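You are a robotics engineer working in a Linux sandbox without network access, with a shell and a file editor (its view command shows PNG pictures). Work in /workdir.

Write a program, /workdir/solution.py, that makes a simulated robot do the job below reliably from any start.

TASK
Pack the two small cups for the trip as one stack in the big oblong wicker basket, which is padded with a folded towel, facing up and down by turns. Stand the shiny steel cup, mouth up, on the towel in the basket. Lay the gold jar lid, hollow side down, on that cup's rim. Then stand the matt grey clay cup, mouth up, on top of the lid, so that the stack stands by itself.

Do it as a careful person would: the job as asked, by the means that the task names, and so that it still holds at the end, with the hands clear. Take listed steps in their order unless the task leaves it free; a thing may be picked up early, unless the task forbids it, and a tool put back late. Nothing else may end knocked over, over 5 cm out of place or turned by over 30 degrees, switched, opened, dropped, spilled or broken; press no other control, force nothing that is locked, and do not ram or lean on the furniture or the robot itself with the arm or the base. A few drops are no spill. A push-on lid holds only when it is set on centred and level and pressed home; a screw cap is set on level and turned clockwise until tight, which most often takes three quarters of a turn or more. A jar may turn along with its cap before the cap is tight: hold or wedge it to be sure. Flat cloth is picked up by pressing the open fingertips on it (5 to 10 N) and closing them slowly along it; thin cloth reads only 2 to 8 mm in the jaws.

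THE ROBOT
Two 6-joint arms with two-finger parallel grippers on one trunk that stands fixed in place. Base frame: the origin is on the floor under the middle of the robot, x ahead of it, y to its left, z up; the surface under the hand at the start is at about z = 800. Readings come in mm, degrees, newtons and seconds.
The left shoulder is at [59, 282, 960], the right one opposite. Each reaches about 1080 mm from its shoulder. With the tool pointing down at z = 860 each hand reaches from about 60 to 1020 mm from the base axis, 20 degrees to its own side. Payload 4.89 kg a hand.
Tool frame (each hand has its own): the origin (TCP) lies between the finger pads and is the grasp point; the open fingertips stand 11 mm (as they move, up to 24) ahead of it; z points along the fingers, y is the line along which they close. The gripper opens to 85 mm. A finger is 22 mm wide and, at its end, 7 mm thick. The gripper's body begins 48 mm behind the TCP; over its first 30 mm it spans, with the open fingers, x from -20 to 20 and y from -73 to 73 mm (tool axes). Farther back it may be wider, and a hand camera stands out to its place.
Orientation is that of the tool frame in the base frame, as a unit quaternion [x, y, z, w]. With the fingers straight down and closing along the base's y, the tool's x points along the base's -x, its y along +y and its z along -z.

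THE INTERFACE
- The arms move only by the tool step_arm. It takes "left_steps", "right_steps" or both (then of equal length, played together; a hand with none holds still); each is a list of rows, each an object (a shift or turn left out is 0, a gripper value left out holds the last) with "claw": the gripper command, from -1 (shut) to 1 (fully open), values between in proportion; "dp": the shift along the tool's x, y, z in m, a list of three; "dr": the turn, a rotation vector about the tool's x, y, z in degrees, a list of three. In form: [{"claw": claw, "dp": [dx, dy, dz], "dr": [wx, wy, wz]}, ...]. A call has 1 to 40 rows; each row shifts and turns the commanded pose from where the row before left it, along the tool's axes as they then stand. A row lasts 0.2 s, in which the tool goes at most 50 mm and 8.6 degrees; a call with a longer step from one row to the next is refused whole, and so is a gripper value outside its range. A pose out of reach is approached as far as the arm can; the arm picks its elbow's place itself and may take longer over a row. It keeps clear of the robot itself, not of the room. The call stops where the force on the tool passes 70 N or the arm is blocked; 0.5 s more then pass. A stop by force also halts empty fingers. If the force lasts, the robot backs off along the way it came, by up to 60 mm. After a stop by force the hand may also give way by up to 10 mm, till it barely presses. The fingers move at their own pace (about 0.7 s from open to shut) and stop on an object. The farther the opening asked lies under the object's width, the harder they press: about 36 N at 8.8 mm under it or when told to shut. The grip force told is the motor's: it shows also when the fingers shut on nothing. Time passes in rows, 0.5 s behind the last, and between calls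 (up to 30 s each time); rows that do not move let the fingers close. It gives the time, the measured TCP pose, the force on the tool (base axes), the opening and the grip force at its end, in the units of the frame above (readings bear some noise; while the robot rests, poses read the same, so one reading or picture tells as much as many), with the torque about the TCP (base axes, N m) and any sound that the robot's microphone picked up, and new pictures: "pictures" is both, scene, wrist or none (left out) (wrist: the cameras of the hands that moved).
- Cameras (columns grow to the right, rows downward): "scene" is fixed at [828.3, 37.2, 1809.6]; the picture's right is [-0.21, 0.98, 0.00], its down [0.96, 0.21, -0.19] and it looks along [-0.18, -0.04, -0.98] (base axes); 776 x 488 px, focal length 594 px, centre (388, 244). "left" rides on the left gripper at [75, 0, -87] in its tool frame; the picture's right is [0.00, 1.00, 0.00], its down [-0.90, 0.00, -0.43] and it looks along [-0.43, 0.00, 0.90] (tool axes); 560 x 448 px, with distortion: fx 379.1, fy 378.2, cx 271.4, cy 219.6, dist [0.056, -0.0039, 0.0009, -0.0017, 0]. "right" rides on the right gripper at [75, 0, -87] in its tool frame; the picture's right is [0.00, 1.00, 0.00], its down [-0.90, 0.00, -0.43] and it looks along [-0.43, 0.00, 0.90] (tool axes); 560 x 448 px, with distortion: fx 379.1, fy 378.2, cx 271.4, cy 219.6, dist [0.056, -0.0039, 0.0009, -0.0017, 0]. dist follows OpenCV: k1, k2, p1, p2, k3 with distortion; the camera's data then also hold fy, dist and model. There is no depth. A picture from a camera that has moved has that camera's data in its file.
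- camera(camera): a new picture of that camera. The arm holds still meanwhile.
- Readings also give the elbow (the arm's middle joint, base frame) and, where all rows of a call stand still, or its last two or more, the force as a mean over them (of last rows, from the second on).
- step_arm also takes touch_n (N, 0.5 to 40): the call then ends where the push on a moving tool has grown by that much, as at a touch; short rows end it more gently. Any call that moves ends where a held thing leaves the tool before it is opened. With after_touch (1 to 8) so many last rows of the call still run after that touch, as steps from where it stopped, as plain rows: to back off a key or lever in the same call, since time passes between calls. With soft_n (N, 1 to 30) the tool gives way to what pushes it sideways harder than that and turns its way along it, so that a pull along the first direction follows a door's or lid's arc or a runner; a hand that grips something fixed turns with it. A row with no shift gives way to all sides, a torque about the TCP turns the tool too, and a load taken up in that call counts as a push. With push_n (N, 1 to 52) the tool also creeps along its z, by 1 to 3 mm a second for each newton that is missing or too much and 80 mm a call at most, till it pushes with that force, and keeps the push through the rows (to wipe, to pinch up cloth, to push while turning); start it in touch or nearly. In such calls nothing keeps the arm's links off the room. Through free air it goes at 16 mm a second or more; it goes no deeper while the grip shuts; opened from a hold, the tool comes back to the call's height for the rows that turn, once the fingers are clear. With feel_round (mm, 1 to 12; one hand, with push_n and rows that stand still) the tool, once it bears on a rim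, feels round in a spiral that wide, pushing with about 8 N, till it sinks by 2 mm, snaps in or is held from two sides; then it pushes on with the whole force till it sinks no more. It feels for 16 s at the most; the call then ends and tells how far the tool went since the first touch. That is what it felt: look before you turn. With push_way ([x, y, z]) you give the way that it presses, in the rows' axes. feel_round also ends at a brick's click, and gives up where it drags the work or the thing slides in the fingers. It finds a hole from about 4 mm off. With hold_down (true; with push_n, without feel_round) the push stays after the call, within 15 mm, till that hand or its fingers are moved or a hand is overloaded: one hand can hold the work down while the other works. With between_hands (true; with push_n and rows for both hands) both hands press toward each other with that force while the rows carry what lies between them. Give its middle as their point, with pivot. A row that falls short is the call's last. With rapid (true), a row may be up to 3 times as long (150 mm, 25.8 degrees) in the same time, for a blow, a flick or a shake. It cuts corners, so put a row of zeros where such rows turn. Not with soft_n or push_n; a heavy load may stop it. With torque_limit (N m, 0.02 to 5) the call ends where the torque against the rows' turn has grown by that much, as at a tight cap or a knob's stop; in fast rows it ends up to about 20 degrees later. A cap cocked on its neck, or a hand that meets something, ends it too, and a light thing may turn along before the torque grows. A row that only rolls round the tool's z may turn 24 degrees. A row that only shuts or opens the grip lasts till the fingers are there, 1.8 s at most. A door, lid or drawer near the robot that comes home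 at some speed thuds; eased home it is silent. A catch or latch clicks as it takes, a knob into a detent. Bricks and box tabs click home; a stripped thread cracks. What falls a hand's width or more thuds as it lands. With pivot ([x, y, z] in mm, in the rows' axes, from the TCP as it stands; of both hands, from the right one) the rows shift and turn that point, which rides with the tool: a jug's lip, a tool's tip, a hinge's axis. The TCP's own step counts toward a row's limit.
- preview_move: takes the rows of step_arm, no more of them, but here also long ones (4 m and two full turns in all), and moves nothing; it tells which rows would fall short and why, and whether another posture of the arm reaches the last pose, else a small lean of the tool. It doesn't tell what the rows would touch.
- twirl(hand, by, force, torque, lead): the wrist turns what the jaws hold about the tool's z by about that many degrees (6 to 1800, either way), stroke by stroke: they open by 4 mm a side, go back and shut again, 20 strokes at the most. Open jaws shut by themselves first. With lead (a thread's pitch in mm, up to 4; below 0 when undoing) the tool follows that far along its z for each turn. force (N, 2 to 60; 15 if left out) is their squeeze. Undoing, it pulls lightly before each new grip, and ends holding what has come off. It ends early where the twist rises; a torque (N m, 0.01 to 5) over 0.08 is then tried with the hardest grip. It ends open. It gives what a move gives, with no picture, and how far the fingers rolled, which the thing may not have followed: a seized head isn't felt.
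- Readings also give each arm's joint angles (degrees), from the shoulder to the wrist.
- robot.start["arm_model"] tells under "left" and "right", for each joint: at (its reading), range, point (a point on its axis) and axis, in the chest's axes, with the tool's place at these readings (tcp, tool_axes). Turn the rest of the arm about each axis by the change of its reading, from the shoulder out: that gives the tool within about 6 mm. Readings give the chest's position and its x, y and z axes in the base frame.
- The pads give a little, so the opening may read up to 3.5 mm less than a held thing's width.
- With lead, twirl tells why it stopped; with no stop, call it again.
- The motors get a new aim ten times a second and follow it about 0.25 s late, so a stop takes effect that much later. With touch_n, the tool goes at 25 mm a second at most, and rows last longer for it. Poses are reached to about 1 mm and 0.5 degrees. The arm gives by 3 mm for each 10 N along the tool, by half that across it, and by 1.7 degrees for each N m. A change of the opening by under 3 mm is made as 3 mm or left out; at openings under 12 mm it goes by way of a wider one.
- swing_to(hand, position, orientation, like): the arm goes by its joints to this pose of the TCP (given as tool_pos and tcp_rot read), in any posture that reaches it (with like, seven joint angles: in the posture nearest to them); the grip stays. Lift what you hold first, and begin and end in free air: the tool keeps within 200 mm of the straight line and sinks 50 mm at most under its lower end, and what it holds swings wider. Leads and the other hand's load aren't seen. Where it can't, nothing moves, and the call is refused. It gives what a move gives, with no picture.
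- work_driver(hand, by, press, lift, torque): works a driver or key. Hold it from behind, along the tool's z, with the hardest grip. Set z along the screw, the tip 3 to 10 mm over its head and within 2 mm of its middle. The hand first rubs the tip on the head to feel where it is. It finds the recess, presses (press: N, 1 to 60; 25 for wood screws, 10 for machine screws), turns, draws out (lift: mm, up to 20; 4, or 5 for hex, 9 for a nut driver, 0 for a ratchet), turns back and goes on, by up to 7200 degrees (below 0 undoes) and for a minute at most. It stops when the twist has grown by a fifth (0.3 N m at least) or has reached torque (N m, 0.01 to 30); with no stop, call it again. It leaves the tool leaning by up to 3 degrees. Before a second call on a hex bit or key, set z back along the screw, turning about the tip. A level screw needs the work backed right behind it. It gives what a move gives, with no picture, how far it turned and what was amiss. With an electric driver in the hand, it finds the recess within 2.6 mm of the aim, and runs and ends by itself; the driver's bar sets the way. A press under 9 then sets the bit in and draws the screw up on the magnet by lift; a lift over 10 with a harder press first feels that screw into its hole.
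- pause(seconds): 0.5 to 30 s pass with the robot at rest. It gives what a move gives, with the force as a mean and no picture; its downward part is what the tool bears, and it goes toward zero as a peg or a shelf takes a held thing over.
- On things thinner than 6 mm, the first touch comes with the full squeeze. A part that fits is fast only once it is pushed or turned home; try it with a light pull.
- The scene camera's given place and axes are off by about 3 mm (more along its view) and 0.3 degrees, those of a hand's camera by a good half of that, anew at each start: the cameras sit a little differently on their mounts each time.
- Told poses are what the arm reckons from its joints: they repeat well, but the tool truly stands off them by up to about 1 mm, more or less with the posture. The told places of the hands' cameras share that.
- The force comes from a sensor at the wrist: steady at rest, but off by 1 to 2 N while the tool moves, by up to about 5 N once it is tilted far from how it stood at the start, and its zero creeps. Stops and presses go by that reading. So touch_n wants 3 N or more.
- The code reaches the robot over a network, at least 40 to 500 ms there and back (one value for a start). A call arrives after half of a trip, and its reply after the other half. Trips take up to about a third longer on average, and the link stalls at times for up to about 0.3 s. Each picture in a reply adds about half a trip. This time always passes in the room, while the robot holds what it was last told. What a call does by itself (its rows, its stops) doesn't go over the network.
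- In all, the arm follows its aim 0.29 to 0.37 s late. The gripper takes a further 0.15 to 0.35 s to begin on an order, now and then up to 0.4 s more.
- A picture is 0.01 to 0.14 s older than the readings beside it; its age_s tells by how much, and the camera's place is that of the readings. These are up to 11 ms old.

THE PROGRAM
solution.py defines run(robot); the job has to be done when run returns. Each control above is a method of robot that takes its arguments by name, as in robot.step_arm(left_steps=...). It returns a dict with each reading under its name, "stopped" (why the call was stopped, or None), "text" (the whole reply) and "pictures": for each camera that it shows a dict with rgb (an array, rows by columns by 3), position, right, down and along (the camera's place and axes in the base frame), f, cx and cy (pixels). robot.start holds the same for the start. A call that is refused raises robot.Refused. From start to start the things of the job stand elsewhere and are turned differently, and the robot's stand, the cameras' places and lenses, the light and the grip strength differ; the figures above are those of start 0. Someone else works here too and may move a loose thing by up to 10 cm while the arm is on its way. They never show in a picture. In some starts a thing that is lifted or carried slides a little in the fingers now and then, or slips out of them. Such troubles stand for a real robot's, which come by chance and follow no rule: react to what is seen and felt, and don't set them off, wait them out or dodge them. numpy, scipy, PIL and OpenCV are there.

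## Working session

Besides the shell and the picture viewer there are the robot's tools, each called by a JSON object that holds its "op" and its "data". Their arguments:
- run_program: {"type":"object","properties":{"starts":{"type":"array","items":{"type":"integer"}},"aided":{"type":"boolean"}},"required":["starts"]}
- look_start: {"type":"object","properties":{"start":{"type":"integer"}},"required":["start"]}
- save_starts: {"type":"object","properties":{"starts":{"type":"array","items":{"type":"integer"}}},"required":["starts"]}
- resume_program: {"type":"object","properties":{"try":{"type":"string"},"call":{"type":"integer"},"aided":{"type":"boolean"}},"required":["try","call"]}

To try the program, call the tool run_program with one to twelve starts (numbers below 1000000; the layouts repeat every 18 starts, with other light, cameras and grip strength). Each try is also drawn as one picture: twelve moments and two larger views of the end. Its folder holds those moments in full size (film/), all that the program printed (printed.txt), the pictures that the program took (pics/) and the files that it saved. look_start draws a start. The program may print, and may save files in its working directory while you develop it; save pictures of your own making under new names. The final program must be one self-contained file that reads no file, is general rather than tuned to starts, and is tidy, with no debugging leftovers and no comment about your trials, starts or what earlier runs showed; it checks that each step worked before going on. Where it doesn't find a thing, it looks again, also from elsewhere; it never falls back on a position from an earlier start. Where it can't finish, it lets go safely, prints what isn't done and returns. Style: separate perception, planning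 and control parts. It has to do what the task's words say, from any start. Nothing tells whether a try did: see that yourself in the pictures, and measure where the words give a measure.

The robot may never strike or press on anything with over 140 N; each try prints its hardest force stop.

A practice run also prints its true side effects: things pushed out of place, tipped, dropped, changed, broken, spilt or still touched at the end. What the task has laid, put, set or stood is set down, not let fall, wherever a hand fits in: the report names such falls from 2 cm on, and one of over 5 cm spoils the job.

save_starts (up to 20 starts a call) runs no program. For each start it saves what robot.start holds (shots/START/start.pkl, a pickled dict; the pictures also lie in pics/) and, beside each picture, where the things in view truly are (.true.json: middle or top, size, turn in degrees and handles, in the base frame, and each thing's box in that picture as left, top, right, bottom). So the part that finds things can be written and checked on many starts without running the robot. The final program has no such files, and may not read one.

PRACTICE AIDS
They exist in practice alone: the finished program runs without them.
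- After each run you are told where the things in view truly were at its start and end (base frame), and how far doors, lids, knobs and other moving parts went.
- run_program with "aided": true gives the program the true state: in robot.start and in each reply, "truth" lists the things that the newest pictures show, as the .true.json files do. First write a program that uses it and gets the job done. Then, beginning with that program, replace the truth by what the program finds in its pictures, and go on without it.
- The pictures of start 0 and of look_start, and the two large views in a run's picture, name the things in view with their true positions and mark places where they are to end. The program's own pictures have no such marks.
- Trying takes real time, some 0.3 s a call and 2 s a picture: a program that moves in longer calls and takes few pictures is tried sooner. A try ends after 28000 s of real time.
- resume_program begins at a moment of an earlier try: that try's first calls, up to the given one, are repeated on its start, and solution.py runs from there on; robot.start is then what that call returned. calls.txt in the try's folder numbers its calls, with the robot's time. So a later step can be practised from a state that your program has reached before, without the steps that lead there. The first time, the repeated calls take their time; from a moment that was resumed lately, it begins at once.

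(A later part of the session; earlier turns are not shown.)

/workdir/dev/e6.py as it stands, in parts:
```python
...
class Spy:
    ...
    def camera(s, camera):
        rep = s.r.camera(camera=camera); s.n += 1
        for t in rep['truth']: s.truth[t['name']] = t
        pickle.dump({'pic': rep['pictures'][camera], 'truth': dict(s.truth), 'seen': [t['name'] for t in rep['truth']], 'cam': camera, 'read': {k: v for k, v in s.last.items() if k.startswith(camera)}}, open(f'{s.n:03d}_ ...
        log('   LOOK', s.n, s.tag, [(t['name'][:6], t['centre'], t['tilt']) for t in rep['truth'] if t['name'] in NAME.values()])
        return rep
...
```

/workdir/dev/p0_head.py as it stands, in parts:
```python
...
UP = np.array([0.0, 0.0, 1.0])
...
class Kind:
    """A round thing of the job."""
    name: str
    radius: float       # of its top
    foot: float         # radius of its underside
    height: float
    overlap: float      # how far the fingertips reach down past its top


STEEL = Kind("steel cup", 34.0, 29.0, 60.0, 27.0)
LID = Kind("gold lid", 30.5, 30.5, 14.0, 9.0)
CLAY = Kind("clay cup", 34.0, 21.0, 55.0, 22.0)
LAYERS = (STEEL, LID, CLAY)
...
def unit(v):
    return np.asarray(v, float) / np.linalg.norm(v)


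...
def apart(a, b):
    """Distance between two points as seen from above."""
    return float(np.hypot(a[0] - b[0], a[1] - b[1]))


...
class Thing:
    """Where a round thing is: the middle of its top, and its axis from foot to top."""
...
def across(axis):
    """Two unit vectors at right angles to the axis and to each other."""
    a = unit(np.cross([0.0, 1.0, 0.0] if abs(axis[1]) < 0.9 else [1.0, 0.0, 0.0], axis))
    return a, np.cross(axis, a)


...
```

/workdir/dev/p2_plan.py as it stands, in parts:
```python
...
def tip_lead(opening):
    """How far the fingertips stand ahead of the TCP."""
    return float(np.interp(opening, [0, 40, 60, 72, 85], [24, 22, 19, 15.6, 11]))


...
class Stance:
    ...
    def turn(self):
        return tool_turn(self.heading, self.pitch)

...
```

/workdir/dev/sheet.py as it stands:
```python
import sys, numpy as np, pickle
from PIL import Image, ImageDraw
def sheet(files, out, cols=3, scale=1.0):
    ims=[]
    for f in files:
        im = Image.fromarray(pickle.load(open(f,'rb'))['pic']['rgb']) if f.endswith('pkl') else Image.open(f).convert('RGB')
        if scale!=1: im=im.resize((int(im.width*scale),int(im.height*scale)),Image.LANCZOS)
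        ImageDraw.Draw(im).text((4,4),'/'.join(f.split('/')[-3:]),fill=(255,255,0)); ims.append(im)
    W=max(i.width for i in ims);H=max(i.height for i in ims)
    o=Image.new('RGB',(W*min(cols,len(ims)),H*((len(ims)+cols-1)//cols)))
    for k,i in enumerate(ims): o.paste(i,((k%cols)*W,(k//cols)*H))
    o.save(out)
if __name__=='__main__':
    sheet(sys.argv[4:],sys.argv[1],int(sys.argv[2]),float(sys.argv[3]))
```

View /workdir/tmp/a.png

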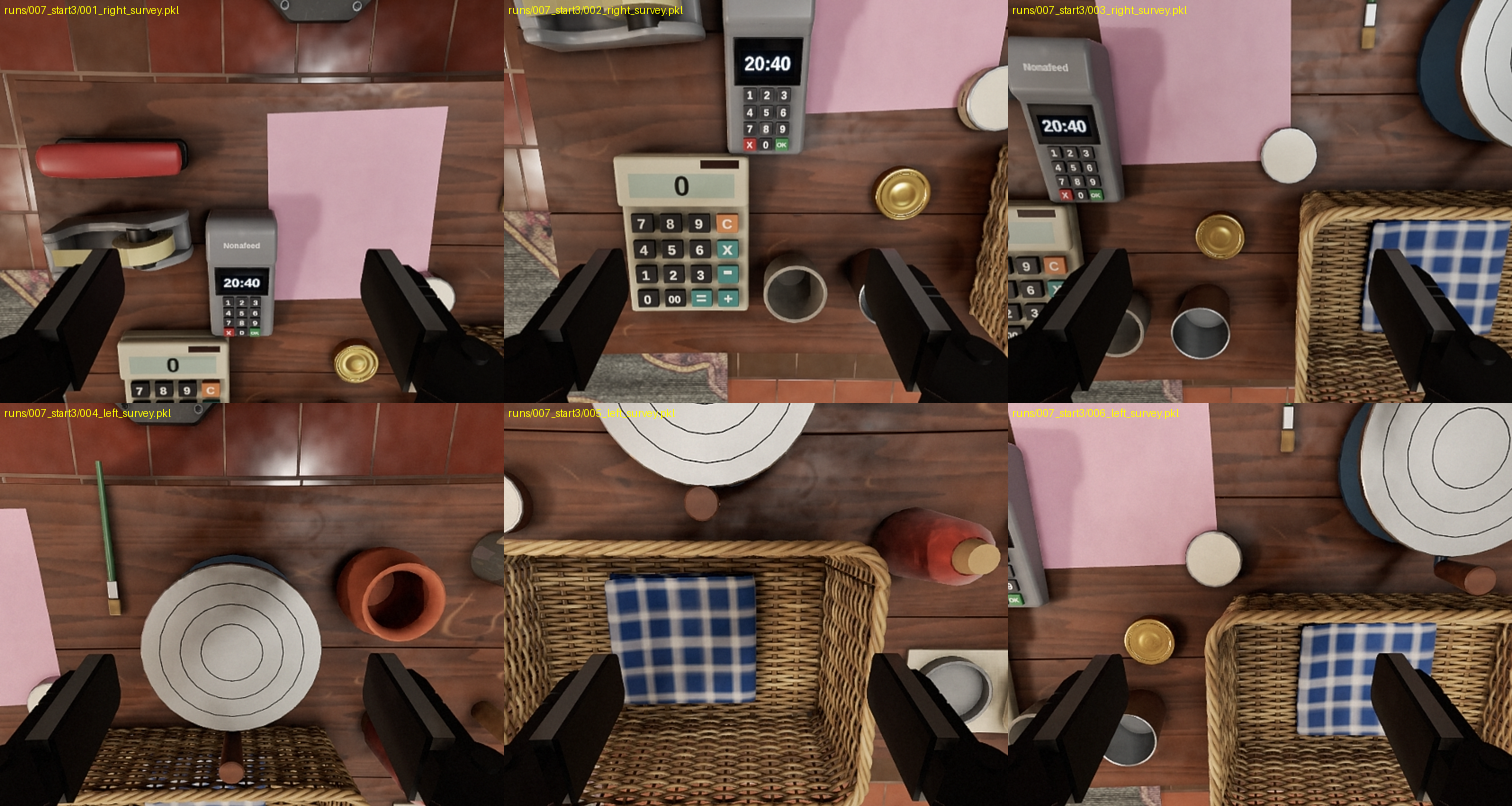

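```bash
cd /workdir && python3 dev/sheet.py tmp/a.png 4 0.7 runs/007_start3/0{19,20,21,22,23,24,25,27,28,29,30,32,33,34,35,37}*.pkl; python3 dev/sheet.py tmp/b.png 4 0.7 runs/007_start3/0{38,39,40,41,42,43,44,45,50,52,53,54,55,57,58}*.pkl
```

```text
(no output)
```

View /workdir/tmp/a.png

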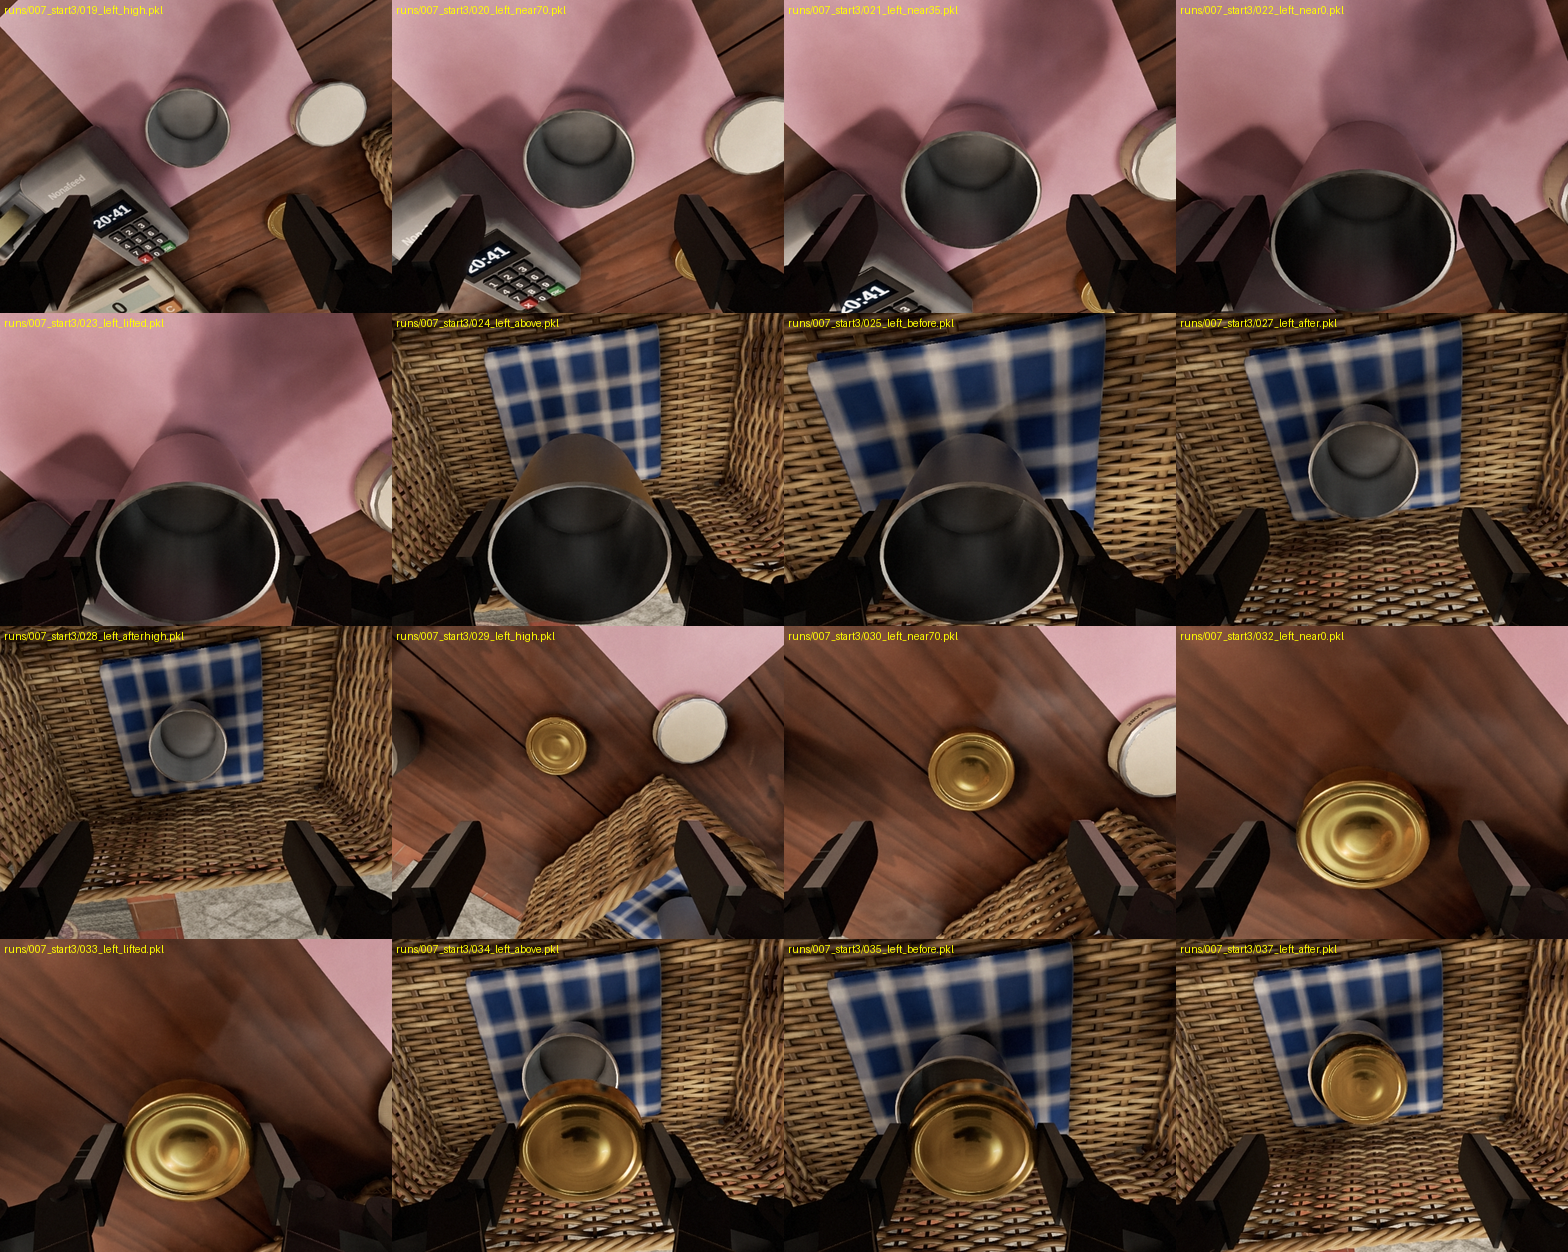

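View /workdir/tmp/b.png

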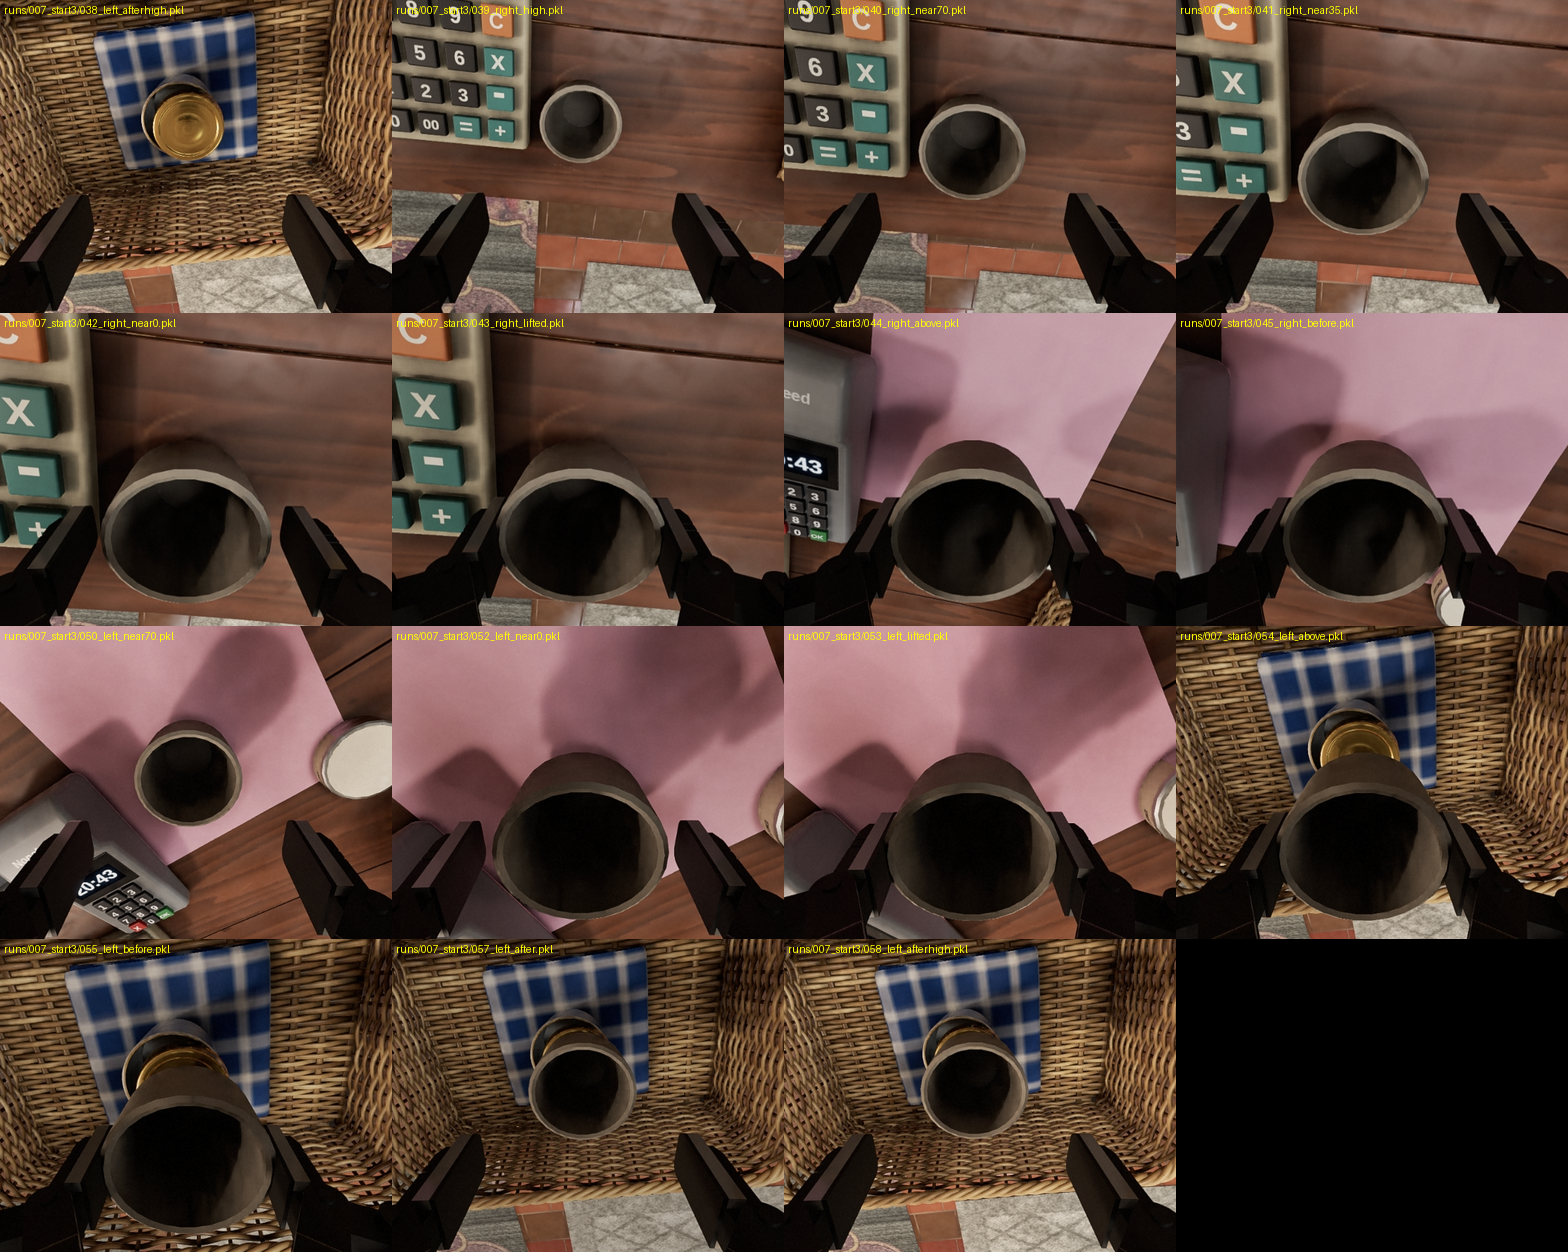

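```bash
cd /workdir && cat > dev/p1_view.py <<'E'
# ====================================================================== perception

class View:
    """A picture and its camera. `hidden` lists clouds of points whose outlines block the sight."""

    def __init__(self, picture, hidden=()):
        rgb = np.asarray(picture["rgb"], np.float32) / 255
        self.lab = cv2.GaussianBlur(cv2.cvtColor(rgb, cv2.COLOR_RGB2Lab), (0, 0), 0.7)
        self.position = np.array(picture["position"], float)
        self.axes = np.array([picture[key] for key in ("right", "down", "along")], float)
        self.focal = np.array([picture["f"], picture.get("fy", picture["f"])], float)
        self.centre = np.array([picture["cx"], picture["cy"]], float)
        self.dist = np.array(picture.get("dist", np.zeros(5)), float)
        self.clear = np.zeros(rgb.shape[:2], np.uint8)
        self.clear[2:-2, 2:-2] = 1
        for points in hidden:
            self.hide(points)

    def hide(self, points):
        hull = cv2.convexHull(np.round(self.project(points)).astype(np.int32))
        cv2.fillConvexPoly(self.clear, hull, 0)

    def project(self, points):
        local = (np.asarray(points, float) - self.position) @ self.axes.T
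        depth = np.maximum(local[..., 2], 1.0)
        x, y = np.clip(local[..., 0] / depth, -2, 2), np.clip(local[..., 1] / depth, -2, 2)
        k1, k2, p1, p2, k3 = self.dist
        r2 = np.minimum(x * x + y * y, 1.5)
        gain = 1 + r2 * (k1 + r2 * (k2 + r2 * k3))
        return np.stack([x * gain + 2 * p1 * x * y + p2 * (r2 + 2 * x * x),
                         y * gain + 2 * p2 * x * y + p1 * (r2 + 2 * y * y)], -1) * self.focal + self.centre

    def sample(self, points, image=None):
        """The colours at a grid of points, and which of the points are in sight."""
        pixels = self.project(points).astype(np.float32)
        colours = cv2.remap(self.lab if image is None else image, pixels, None, cv2.INTER_LINEAR,
                            borderMode=cv2.BORDER_REPLICATE)
        return colours, cv2.remap(self.clear, pixels, None, cv2.INTER_NEAREST) > 0


def finger_outlines(point, turn, opening):
    """Corner points of the two fingers, as they stand in their own camera's way."""
    half, lead = opening / 2, tip_lead(opening)
    corners = [(x, half + y, lead + z) for x, y, z in product((-12, 12), (-0.5, 9), (1, -38))]
    corners += [(x, half + y, lead + z) for x in (-15, 15) for y, z in ((24, -38), (-14, -62), (32, -62))]
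    return [point + turn.apply(np.array(corners) * [1, side, 1]) for side in (-1, 1)]


E
cat > dev/lab.py <<'E'
import pickle, glob, sys, time, os
from PIL import Image, ImageDraw
for part in sorted(glob.glob('/workdir/dev/p[0-2]_*.py')): exec(compile(open(part).read(), part, 'exec'))
NAME = {STEEL: 'dosing cup', LID: 'lid', CLAY: 'unfired clay cup'}
def load(f):
    d = pickle.load(open(f, 'rb')); c = d['cam']; hid = []
    if c != 'scene':
        r = d['read']; d['point'] = np.array(r[c + '_tool_pos']); d['turn'] = Rotation.from_quat(r[c + '_tcp_rot']); d['opening'] = r[c + '_gripper_width']
        hid = finger_outlines(d['point'], d['turn'], d['opening'])
    v = View(d['pic'], hid); v.rgb = d['pic']['rgb']; v.d = d; v.f = f
    return v
def true(v, k):
    t = v.d['truth'].get(NAME[k])
    if t is None or NAME[k] not in v.d['seen']: return None
    return Thing(k, np.array(t['centre']) + k.height / 2 * UP, UP, t['tilt'])
def tile(ims, out, cols, labels=None):
    H = max(i.shape[0] for i in ims); W = max(i.shape[1] for i in ims)
    o = Image.new('RGB', (W * min(cols, len(ims)), H * ((len(ims) + cols - 1) // cols)))
    for n, i in enumerate(ims):
        im = Image.fromarray(np.ascontiguousarray(i).astype(np.uint8))
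        if labels: ImageDraw.Draw(im).text((2, 2), labels[n], fill=(255, 255, 0))
        o.paste(im, (n % cols * W, n // cols * H))
    o.save(out)
def short(f): return f.split('/')[-2].split('_start')[-1] + '/' + f.split('/')[-1][:-4]
E
cat > tmp/t.py <<'E'
exec(open('dev/lab.py').read())
ims=[];lb=[]
for f in ['runs/007_start3/002_right_survey.pkl','runs/007_start3/023_left_lifted.pkl','runs/007_start3/033_left_lifted.pkl','runs/007_start8/002_right_survey.pkl']:
    v=load(f); im=v.rgb.copy(); im[v.clear==0]=im[v.clear==0]*0.6+np.array([0,80,0]); ims.append(im[::2,::2])
tile(ims,'tmp/b.png',4)
ims=[]
for k in LAYERS:
    n=0
    for s in (1,3,8,12):
        for tag in ('near35','lifted'):
            for f in sorted(glob.glob(f'runs/007_start{s}/*{tag}.pkl')):
                v=load(f); t=true(v,k)
                if t is None or apart(t.top,v.d['point'])>25: continue
                g=np.arange(-42,42,0.25); P=t.top+np.stack(list(np.meshgrid(g,g,indexing='ij'))+[np.zeros((len(g),)*2)],-1)
                im=v.sample(P,v.rgb)[0]; im=(255*(im/255.)**0.75).astype(np.uint8)
                if (tag=='near35')==(s in (1,8)) : ims.append(im); lb.append(short(f))
                break
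tile(ims,'tmp/a.png',4,lb)
E
python3 tmp/t.py
```

```text
(no output)
```

View /workdir/tmp/a.png

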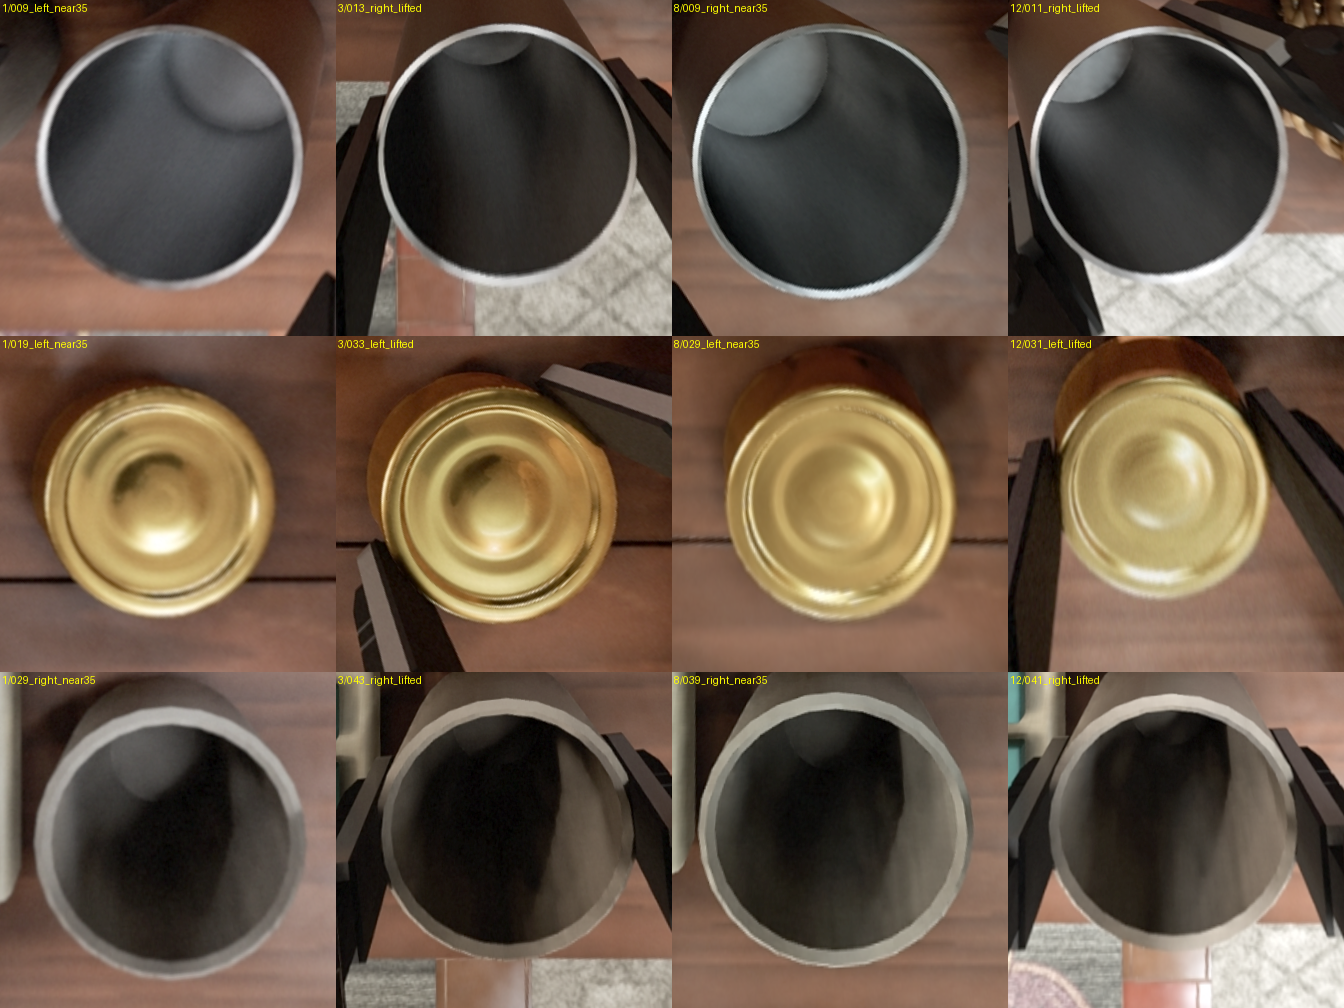

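View /workdir/tmp/b.png

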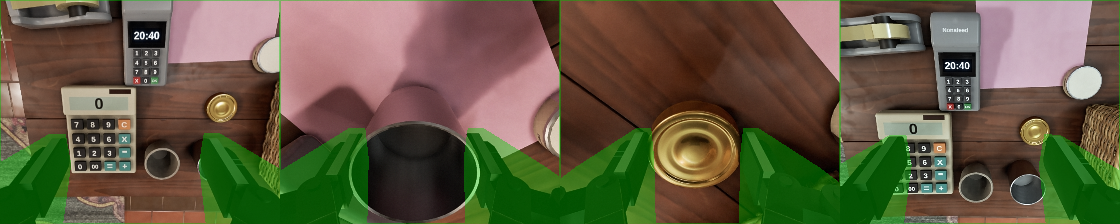

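```bash
cd /workdir && python3 - <<'E'
s=open('dev/p0_head.py').read()
s=s.replace('''    overlap: float      # how far the fingertips reach down past its top
''','''    overlap: float      # how far the fingertips reach down past its top
    edges: tuple        # radii of the circles that show on its top
''').replace('60.0, 27.0)','60.0, 27.0, (31.8, 33.8))').replace('14.0, 9.0)','14.0, 9.0, (25.0, 29.3))').replace('55.0, 22.0)','55.0, 22.0, (30.0, 33.8))')
s=s.replace('''    a = unit(np.cross([0.0, 1.0, 0.0] if abs(axis[1]) < 0.9 else [1.0, 0.0, 0.0], axis))
''','''    a = unit(np.cross(np.where(np.abs(axis[..., 1:2]) < 0.9, [0.0, 1.0, 0.0], [1.0, 0.0, 0.0]), axis))
''').replace('return np.asarray(v, float) / np.linalg.norm(v)','return np.asarray(v, float) / np.linalg.norm(v, axis=-1, keepdims=True)')
open('dev/p0_head.py','w').write(s)
s=open('dev/p1_view.py').read()
s=s.replace("for y, z in ((24, -38), (-14, -62), (32, -62))]","for y, z in ((26, -38), (32, -62))]")
s=s.replace('''        for points in hidden:
            self.hide(points)
''','''        for points in hidden:
            self.hide(points)
        self._edges = {}
''')
s=s.replace('''

def finger_outlines''','''
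    def edges(self, blur):
        """Edge strength, relative to the surroundings, as a vector at twice the edge normal's angle."""
        if 0 not in self._edges:
            gy, gx = np.gradient(self.lab, axis=(0, 1))
            size = np.sqrt((gx * gx + gy * gy).sum(-1))
            scale = (size + 1e-3) * (cv2.GaussianBlur(size, (0, 0), 3) + 0.6)
            self._edges[0] = np.dstack([(gx * gx - gy * gy).sum(-1), 2 * (gx * gy).sum(-1)]) / scale[..., None]
        if blur not in self._edges:
            self._edges[blur] = cv2.GaussianBlur(self._edges[0], (0, 0), blur)
        return self._edges[blur]

    def edge_match(self, points, tangents, slack):
        """How well edges run along the tangents, within about `slack` mm of the points."""
        way = self.project(points + 0.5 * tangents) - self.project(points)
        pixels = slack * self.focal[0] / np.linalg.norm(points[0, 0] - self.position)
        found, seen = self.sample(points, self.edges(min(6, round(2 * pixels) / 2)))
        dx, dy = way[..., 0], way[..., 1]
        return (found[..., 0] * (dy * dy - dx * dx) - found[..., 1] * 2 * dx * dy) / (dx * dx + dy * dy + 1e-9), seen


def finger_outlines''')
open('dev/p1_view.py','w').write(s)
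E
cat > dev/p1_x_fit.py <<'E'
def circles(tops, axes, radii, count):
    """Points and tangents on circles of these radii, for many poses at once."""
    a, b = (v[:, None] for v in across(axes))
    turn = np.linspace(0, 2 * np.pi, count, endpoint=False)[:, None]
    spokes, tangents = np.cos(turn) * a + np.sin(turn) * b, np.cos(turn) * b - np.sin(turn) * a
    return (np.concatenate([tops[:, None] + radius * spokes for radius in radii], 1),
            np.concatenate([tangents] * len(radii), 1))


def outline_scores(kind, tops, axes, views, slack, count=40):
    """How well the pictures show the edges of a thing at each of many poses."""
    total, weight = np.zeros(len(tops)), np.zeros(len(tops))
    points, tangents = circles(tops, axes, kind.edges, count)
    for view in views:
        match, seen = view.edge_match(points, tangents, slack)
        total += (match * seen).mean(1)
        weight += seen.mean(1)
    return total / np.maximum(weight, 0.7)


def fit(guess, views, shift, lean=0.0, frame=None):
    """The pose near a guess that fits the pictures best.

    `shift` (mm, along the frame's axes) and `lean` (degrees) tell how far off the guess may be.
    """
    frame = np.eye(3) if frame is None else frame
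    random = np.random.default_rng(0)
    limit = np.r_[np.broadcast_to(shift, 3), lean, lean] + 1e-6
    sideways = np.array(across(guess.axis))

    def poses(offsets):
        return guess.top + offsets[:, :3] @ frame, unit(guess.axis + np.radians(offsets[:, 3:]) @ sideways)

    offsets = random.uniform(-1, 1, (1500, 5)) * limit
    for slack in (2.0, 1.4, 1.0, 0.7, 0.5, 0.3, 0.2, 0.2):
        scores = outline_scores(guess.kind, *poses(offsets), views, slack)
        best = offsets[np.argsort(-scores * (1 - 0.03 * ((offsets / limit) ** 2).sum(1)))[:25]]
        step = np.minimum(limit / 2, slack * np.array([0.5, 0.5, 1.2, 1.5, 1.5]))
        offsets = best[random.integers(25, size=400)] + step * random.normal(size=(400, 5))
        offsets = np.clip(offsets, -limit, limit)
    top, axis = poses(np.median(best[:10], axis=0, keepdims=True))
    return Thing(guess.kind, top[0], axis[0], float(outline_scores(guess.kind, top, axis, views, 0.2, 120)[0]))


E
cat > tmp/t.py <<'E'
exec(open('dev/lab.py').read())
import matplotlib; matplotlib.use('Agg'); import matplotlib.pyplot as plt
fig,ax=plt.subplots(3,1,figsize=(12,9))
for i,k in enumerate(LAYERS):
    for s in (1,2,3,4,6,8,9,12):
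        fs=sorted(glob.glob(f'runs/007_start{s}/*.pkl'))
        for n,f in enumerate(fs):
            if not f.endswith('near0.pkl'): continue
            vs=[load(g) for g in fs[n-3:n+1]]; t=true(vs[-1],k)
            if t is None or apart(t.top,vs[-1].d['point'])>25 or apart(true(vs[0],k).top,t.top)>2: continue
            t0=time.time(); r=fit(t,vs[:3],(6,6,8))
            singles=[fit(t,[v],(6,6,8)) for v in vs]
            print(k.name[:5],short(f),np.round(r.top-t.top,1),round(r.score,2),'|',' '.join(f'{np.round(q.top-r.top,1)}{q.score:.2f}' for q in singles),round(time.time()-t0,1))
            rr=np.arange(10,38,0.1); P,T=circles(r.top[None],UP[None],rr,90); m,seen=vs[2].edge_match(P,T,0.1)
            ax[i].plot(rr,(m*seen).reshape(len(rr),-1).mean(1)); ax[i].grid(True); ax[i].set_xticks(range(10,38))
            break
plt.tight_layout(); plt.savefig('tmp/a.png',dpi=80)
E
python3 tmp/t.py
```

```text
Traceback (most recent call last):
  File "/workdir/tmp/t.py", line 2, in <module>
    import matplotlib; matplotlib.use('Agg'); import matplotlib.pyplot as plt
    ^^^^^^^^^^^^^^^^^
ModuleNotFoundError: No module named 'matplotlib'
```

```bash
cd /workdir && cat > tmp/t.py <<'E'
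exec(open('dev/lab.py').read())
for i,k in enumerate(LAYERS):
    prof=[]; rr=np.arange(10,38,0.1)
    for s in (1,2,3,4,6,8,9,12):
        fs=sorted(glob.glob(f'runs/007_start{s}/*.pkl'))
        for n,f in enumerate(fs):
            if not f.endswith('near0.pkl'): continue
            vs=[load(g) for g in fs[n-3:n+1]]; t=true(vs[-1],k)
            if t is None or apart(t.top,vs[-1].d['point'])>25 or apart(true(vs[0],k).top,t.top)>2: continue
            t0=time.time(); r=fit(t,vs[:3],(6,6,8))
            singles=[fit(t,[v],(6,6,8)) for v in vs]
            print(k.name[:5],short(f)[:7],np.round(r.top-t.top,1),round(r.score,2),'|',' '.join(f'{np.round(q.top-r.top,1)}{q.score:.2f}' for q in singles).replace('  ',' '),round(time.time()-t0,1))
            P,T=circles(r.top[None],UP[None],rr,90); m,seen=vs[2].edge_match(P,T,0.1)
            prof.append((m*seen).reshape(len(rr),-1).mean(1))
            break
    p=np.mean(prof,0); print('PEAKS',[(round(rr[j],1),round(p[j],2)) for j in range(1,len(p)-1) if p[j]>p[j-1] and p[j]>=p[j+1] and p[j]>0.25])
E
python3 tmp/t.py
```

```text
steel 1/010_l [-1.2 -0.6 -1.9] 1.4 | [-0.1 0.1 0.3]1.37 [-0.1 0.4 0.3]1.41 [ 0. -0.2 -0.2]1.49 [ 0.3 -0.1 -0.3]1.50 0.7
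steel 2/010_r [ 1.7 -1.1 -0.5] 1.48 | [ 0.2 -0.3 0.8]1.57 [-0.4 -0.2 0.2]1.59 [-0.2 0.  0.1]1.63 [-0.1 0.  0.1]1.60 0.6
steel 3/012_r [-1.   0.5 -2.1] 1.56 | [-0.2 -0. -0.1]1.57 [-0.  0.2 -0. ]1.59 [ 0.3 -0. -0.2]1.60 [ 0.7 0.1 -0. ]1.63 0.6
steel 4/010_l [ 3.6 -0.1 -5.5] 1.43 | [-0.3 -0.  0.3]1.44 [ 0. -0.1 -0.1]1.48 [ 0.6 -0.2 -0.4]1.47 [ 0.9 -0.3 -0.2]1.32 0.5
steel 6/010_l [-1.6 -0.7 -1.6] 1.57 | [-0. -0.2 -0.3]1.55 [0.2 0.1 0.1]1.63 [-0.1 -0.  0.2]1.63 [ 0.2 -0.2 -0.5]1.59 0.5
steel 8/010_r [-3.1 -3.7  1.8] 1.54 | [ 0. -0.4 0.2]1.58 [-0.1 0.1 0.1]1.55 [ 0.  0.1 -0. ]1.60 [-0.1 0.2 -0.1]1.74 0.5
steel 9/010_r [0.3 0.1 0.9] 1.49 | [ 0.2 -0.5 0.3]1.59 [ 0.  0.3 -0.1]1.56 [-0.3 -0.  0.1]1.61 [-0.3 0.1 -0.3]1.73 0.5
steel 12/010_ [-0.1 -2.2 -3.3] 1.5 | [-0.2 -0.1 0.1]1.53 [-0.1 -0. -0.1]1.51 [ 0.3 0.1 -0.2]1.52 [ 0.4 0.8 -0.2]1.59 0.5
PEAKS [(np.float64(31.7), np.float64(1.7)), (np.float64(33.8), np.float64(1.38))]
gold  1/020_l [ 0.1 -1.2 -2.6] 1.27 | [ 0.3 -0.2 -0. ]1.29 [ 0.  0. -0.4]1.26 [-0.  0.2 -0.1]1.34 [-0.2 0.  0.1]1.30 0.5
gold  2/030_l [-0.2  1.2 -0.7] 1.21 | [ 0.5 -0.6 -0.8]1.24 [ 0.1 0.2 -0.2]1.31 [0.1 0.2 0.1]1.28 [ 0.8 0.5 -0.2]1.25 0.5
gold  3/032_l [ 0.5 -2.2  0.3] 1.32 | [ 0.4 -0.1 -0.1]1.29 [ 0.4 0.1 -0.5]1.41 [-0.2 0.1 0.1]1.47 [-0.2 0.5 -0.1]1.28 0.5
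gold  4/027_l [ 0.7  1.4 -6.6] 1.2 | [ 0. -0.4 1.7]1.17 [ 0.2 -0. -0.3]1.23 [-0.  0.3 -0.3]1.32 [-0.1 0.7 -0.2]1.23 0.5
gold  6/020_l [-1.  -2.1 -2.2] 1.24 | [-0.2 -0.8 0.2]1.29 [ 0.3 0.2 -0.5]1.31 [-0.1 0.1 0. ]1.40 [0.1 0.5 0.2]1.32 0.5
gold  8/030_l [ 1.7  0.4 -1.6] 1.18 | [-0.5 -0.2 1.5]1.18 [-0.6 -0.1 0.6]1.21 [-0.4 0.  0.2]1.23 [ 0.  0.7 -0.1]1.16 0.5
gold  9/030_l [ 2.2 -0.4 -3.7] 1.22 | [-0.  0.2 -0.5]1.22 [ 0.1 -0. -0.3]1.26 [ 0.1 -0.  0. ]1.22 [ 0.8 0.4 -0.2]1.19 0.5
gold  12/030_ [ 2.2 -2.7 -3.5] 1.11 | [-0.1 -0.2 1.3]1.11 [-0.2 0.  0.2]1.17 [-0.1 0.1 -0.1]1.17 [-0.2 0.6 -0.8]1.08 0.5
PEAKS [(np.float64(13.6), np.float64(0.84)), (np.float64(17.5), np.float64(0.74)), (np.float64(23.4), np.float64(1.06)), (np.float64(25.1), np.float64(1.01)), (np.float64(26.7), np.float64(0.53)), (np.float64(29.3), np.float64(1.69))]
clay  1/030_r [ 0.5  0.5 -0.1] 1.48 | [-0.4 -0.1 0.3]1.55 [-0.1 -0.  0.1]1.51 [ 0.3 0. -0. ]1.46 [ 0.3 0.1 -0.3]1.41 0.5
clay  2/040_r [ 1.7 -1.7 -1.2] 1.82 | [-0.3 -0.1 -0.2]1.95 [-0.1 0. -0.2]1.94 [ 0.3 0. -0. ]1.86 [ 0.1 -0. -0. ]1.73 0.5
clay  3/042_r [-0.4  0.8 -2.7] 1.77 | [-0.1 0.2 -0. ]1.82 [ 0.  0.1 -0. ]1.84 [ 0.2 0. -0.2]1.74 [ 0.3 0. -0.1]1.62 0.5
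clay  4/037_r [-1.   0.4 -2.7] 1.69 | [-0.3 -0.  0. ]1.74 [ 0.1 0. -0.1]1.74 [ 0.1 0.1 -0.1]1.65 [ 0.5 0.3 -0.3]1.53 0.5
clay  6/030_r [-2.6 -2.   2.3] 1.5 | [ 0.2 -0.3 -0.2]1.55 [0. 0.1 0.3]1.56 [-0.2 -0.  0. ]1.45 [ 0.1 0.1 -0.3]1.38 0.5
clay  8/040_r [-3.7 -1.1  1.3] 1.9 | [-0.1 0.1 0. ]1.93 [-0. 0. -0.]1.96 [ 0.1 -0.1 -0.1]1.88 [-0. -0. -0.1]1.68 0.5
clay  9/040_r [ 0.3  0.1 -0.3] 1.92 | [-0. -0.2 0.1]2.01 [-0.1 0. -0.1]2.02 [0.2 0. 0.1]1.88 [ 0.1 0.2 -0.2]1.69 0.5
clay  12/040_ [-1.1 -1.  -3.9] 1.76 | [-0. -0.1 -0.5]1.83 [ 0.1 0. -0. ]1.82 [ 0.2 0.1 -0.1]1.72 [ 0.5 0.1 -0.5]1.60 0.5
PEAKS [(np.float64(29.8), np.float64(1.86)), (np.float64(33.9), np.float64(1.7))]
```

```bash
cd /workdir && sed -i 's/(31.8, 33.8)/(31.7, 33.8)/; s/(25.0, 29.3)/(23.4, 25.1, 29.3, 29.3)/; s/(30.0, 33.8)/(29.8, 33.9)/' dev/p0_head.py && cat > tmp/t.py <<'E'
exec(open('dev/lab.py').read())
# camera offsets (tool frame) from truth
E={}
for s in (1,2,3,4,6,8,9,12):
    fs=sorted(glob.glob(f'runs/007_start{s}/*near35.pkl'))
    for f in fs:
        v=load(f)
        for k in LAYERS:
            t=true(v,k)
            if t is None or apart(t.top,v.d['point'])>40: continue
            r=fit(t,[v],(7,7,9)); E.setdefault((s,v.d['cam']),[]).append(v.d['turn'].inv().apply(t.top-r.top))
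for key,e in E.items():
    v=load(sorted(glob.glob(f'runs/007_start{key[0]}/*{key[1]}_survey.pkl'))[0])
    print(key,np.round(np.mean(e,0),1),np.round(np.std(e,0),1),len(e),np.round(v.d['turn'].inv().apply(v.position-v.d['point']),1),v.focal[0])
E={k:np.mean(e,0) for k,e in E.items()}; pickle.dump(E,open('tmp/E.pkl','wb'))
ims=[]
for key in [(4,'left'),(8,'right'),(12,'right')]:
    v=load(sorted(glob.glob(f'runs/007_start{key[0]}/*{key[1]}_survey.pkl'))[0]); v.position=v.position+v.d['turn'].apply(E[key])
    for sd in (-1,1):
        im=cv2.resize((255*(v.rgb/255.)**0.55).astype(np.uint8),None,fx=3,fy=3,interpolation=cv2.INTER_CUBIC)
        C=np.array([(x,sd*y,z) for x in (-11,11) for y in (42.5,49.5) for z in (11,-26)],float); px=(v.project(v.d['point']+v.d['turn'].apply(C))+0.5)*3-0.5
        for p in px: cv2.circle(im,tuple(np.round(p).astype(int)),3,(0,255,0),1)
        ims.append(im[780:,:500] if sd<0 else im[780:,-560:-60])
tile([ims[i] for i in (0,2,4,1,3,5)],'tmp/a.png',3)
E
python3 tmp/t.py
```

```text
(1, 'left') [-0.5  1.  -2.4] [0.6 0.2 0.5] 3 [ 74.7  -0.3 -86.3] 379.1
(1, 'right') [ 0.7 -0.5  0.1] [0. 0. 0.] 1 [ 74.4  -0.3 -86.8] 379.1
(2, 'right') [ 0.9  1.8 -0.7] [0.7 0.  0.4] 2 [ 74.7  -0.5 -87.3] 379.1
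(2, 'left') [ 0.2 -0.6 -0.4] [0.1 0.4 0.9] 2 [ 76.    0.6 -86.1] 379.1
(3, 'right') [-0.7 -0.7 -2.3] [0.6 0.1 0.4] 2 [ 74.9   0.5 -86.9] 379.1
(3, 'left') [-0.9  1.4  0.9] [0.6 0.2 0.6] 3 [ 74.5  -0.3 -86.9] 379.1
(4, 'left') [ 1.6 -1.7 -6.7] [0.7 0.6 0.5] 4 [ 74.4  -0.1 -86.3] 379.1
(4, 'right') [-0.9 -0.6 -2.6] [0. 0. 0.] 1 [ 74.9   0.2 -87.1] 379.1
(6, 'left') [-1.5  1.3 -1.7] [0.6 0.5 0.5] 3 [ 75.2   0.4 -86.1] 379.1
(6, 'right') [-3.1  1.5  2.4] [0. 0. 0.] 1 [ 74.8  -0.9 -86.4] 379.1
(8, 'right') [-4.   0.9  2.1] [0.4 0.  0.5] 2 [ 75.4   0.1 -86.7] 379.1
(8, 'left') [ 1.2 -0.8 -2. ] [0.2 0.7 0.7] 3 [ 73.9   0.4 -86.1] 379.1
(9, 'right') [ 0.3 -0.1  0.5] [0.1 0.  0.6] 2 [ 74.8   0.5 -87. ] 379.1
(9, 'left') [ 2.   0.9 -4.5] [0.5 0.3 1. ] 3 [ 74.3  -0.1 -86.8] 379.1
(12, 'right') [-1.5  1.3 -3.4] [0.3 0.4 0.3] 2 [ 74.8   0.1 -86.9] 379.1
(12, 'left') [-0.2  2.1 -4.1] [1.8 0.7 2. ] 6 [ 74.5  -0.1 -85.9] 379.1
```

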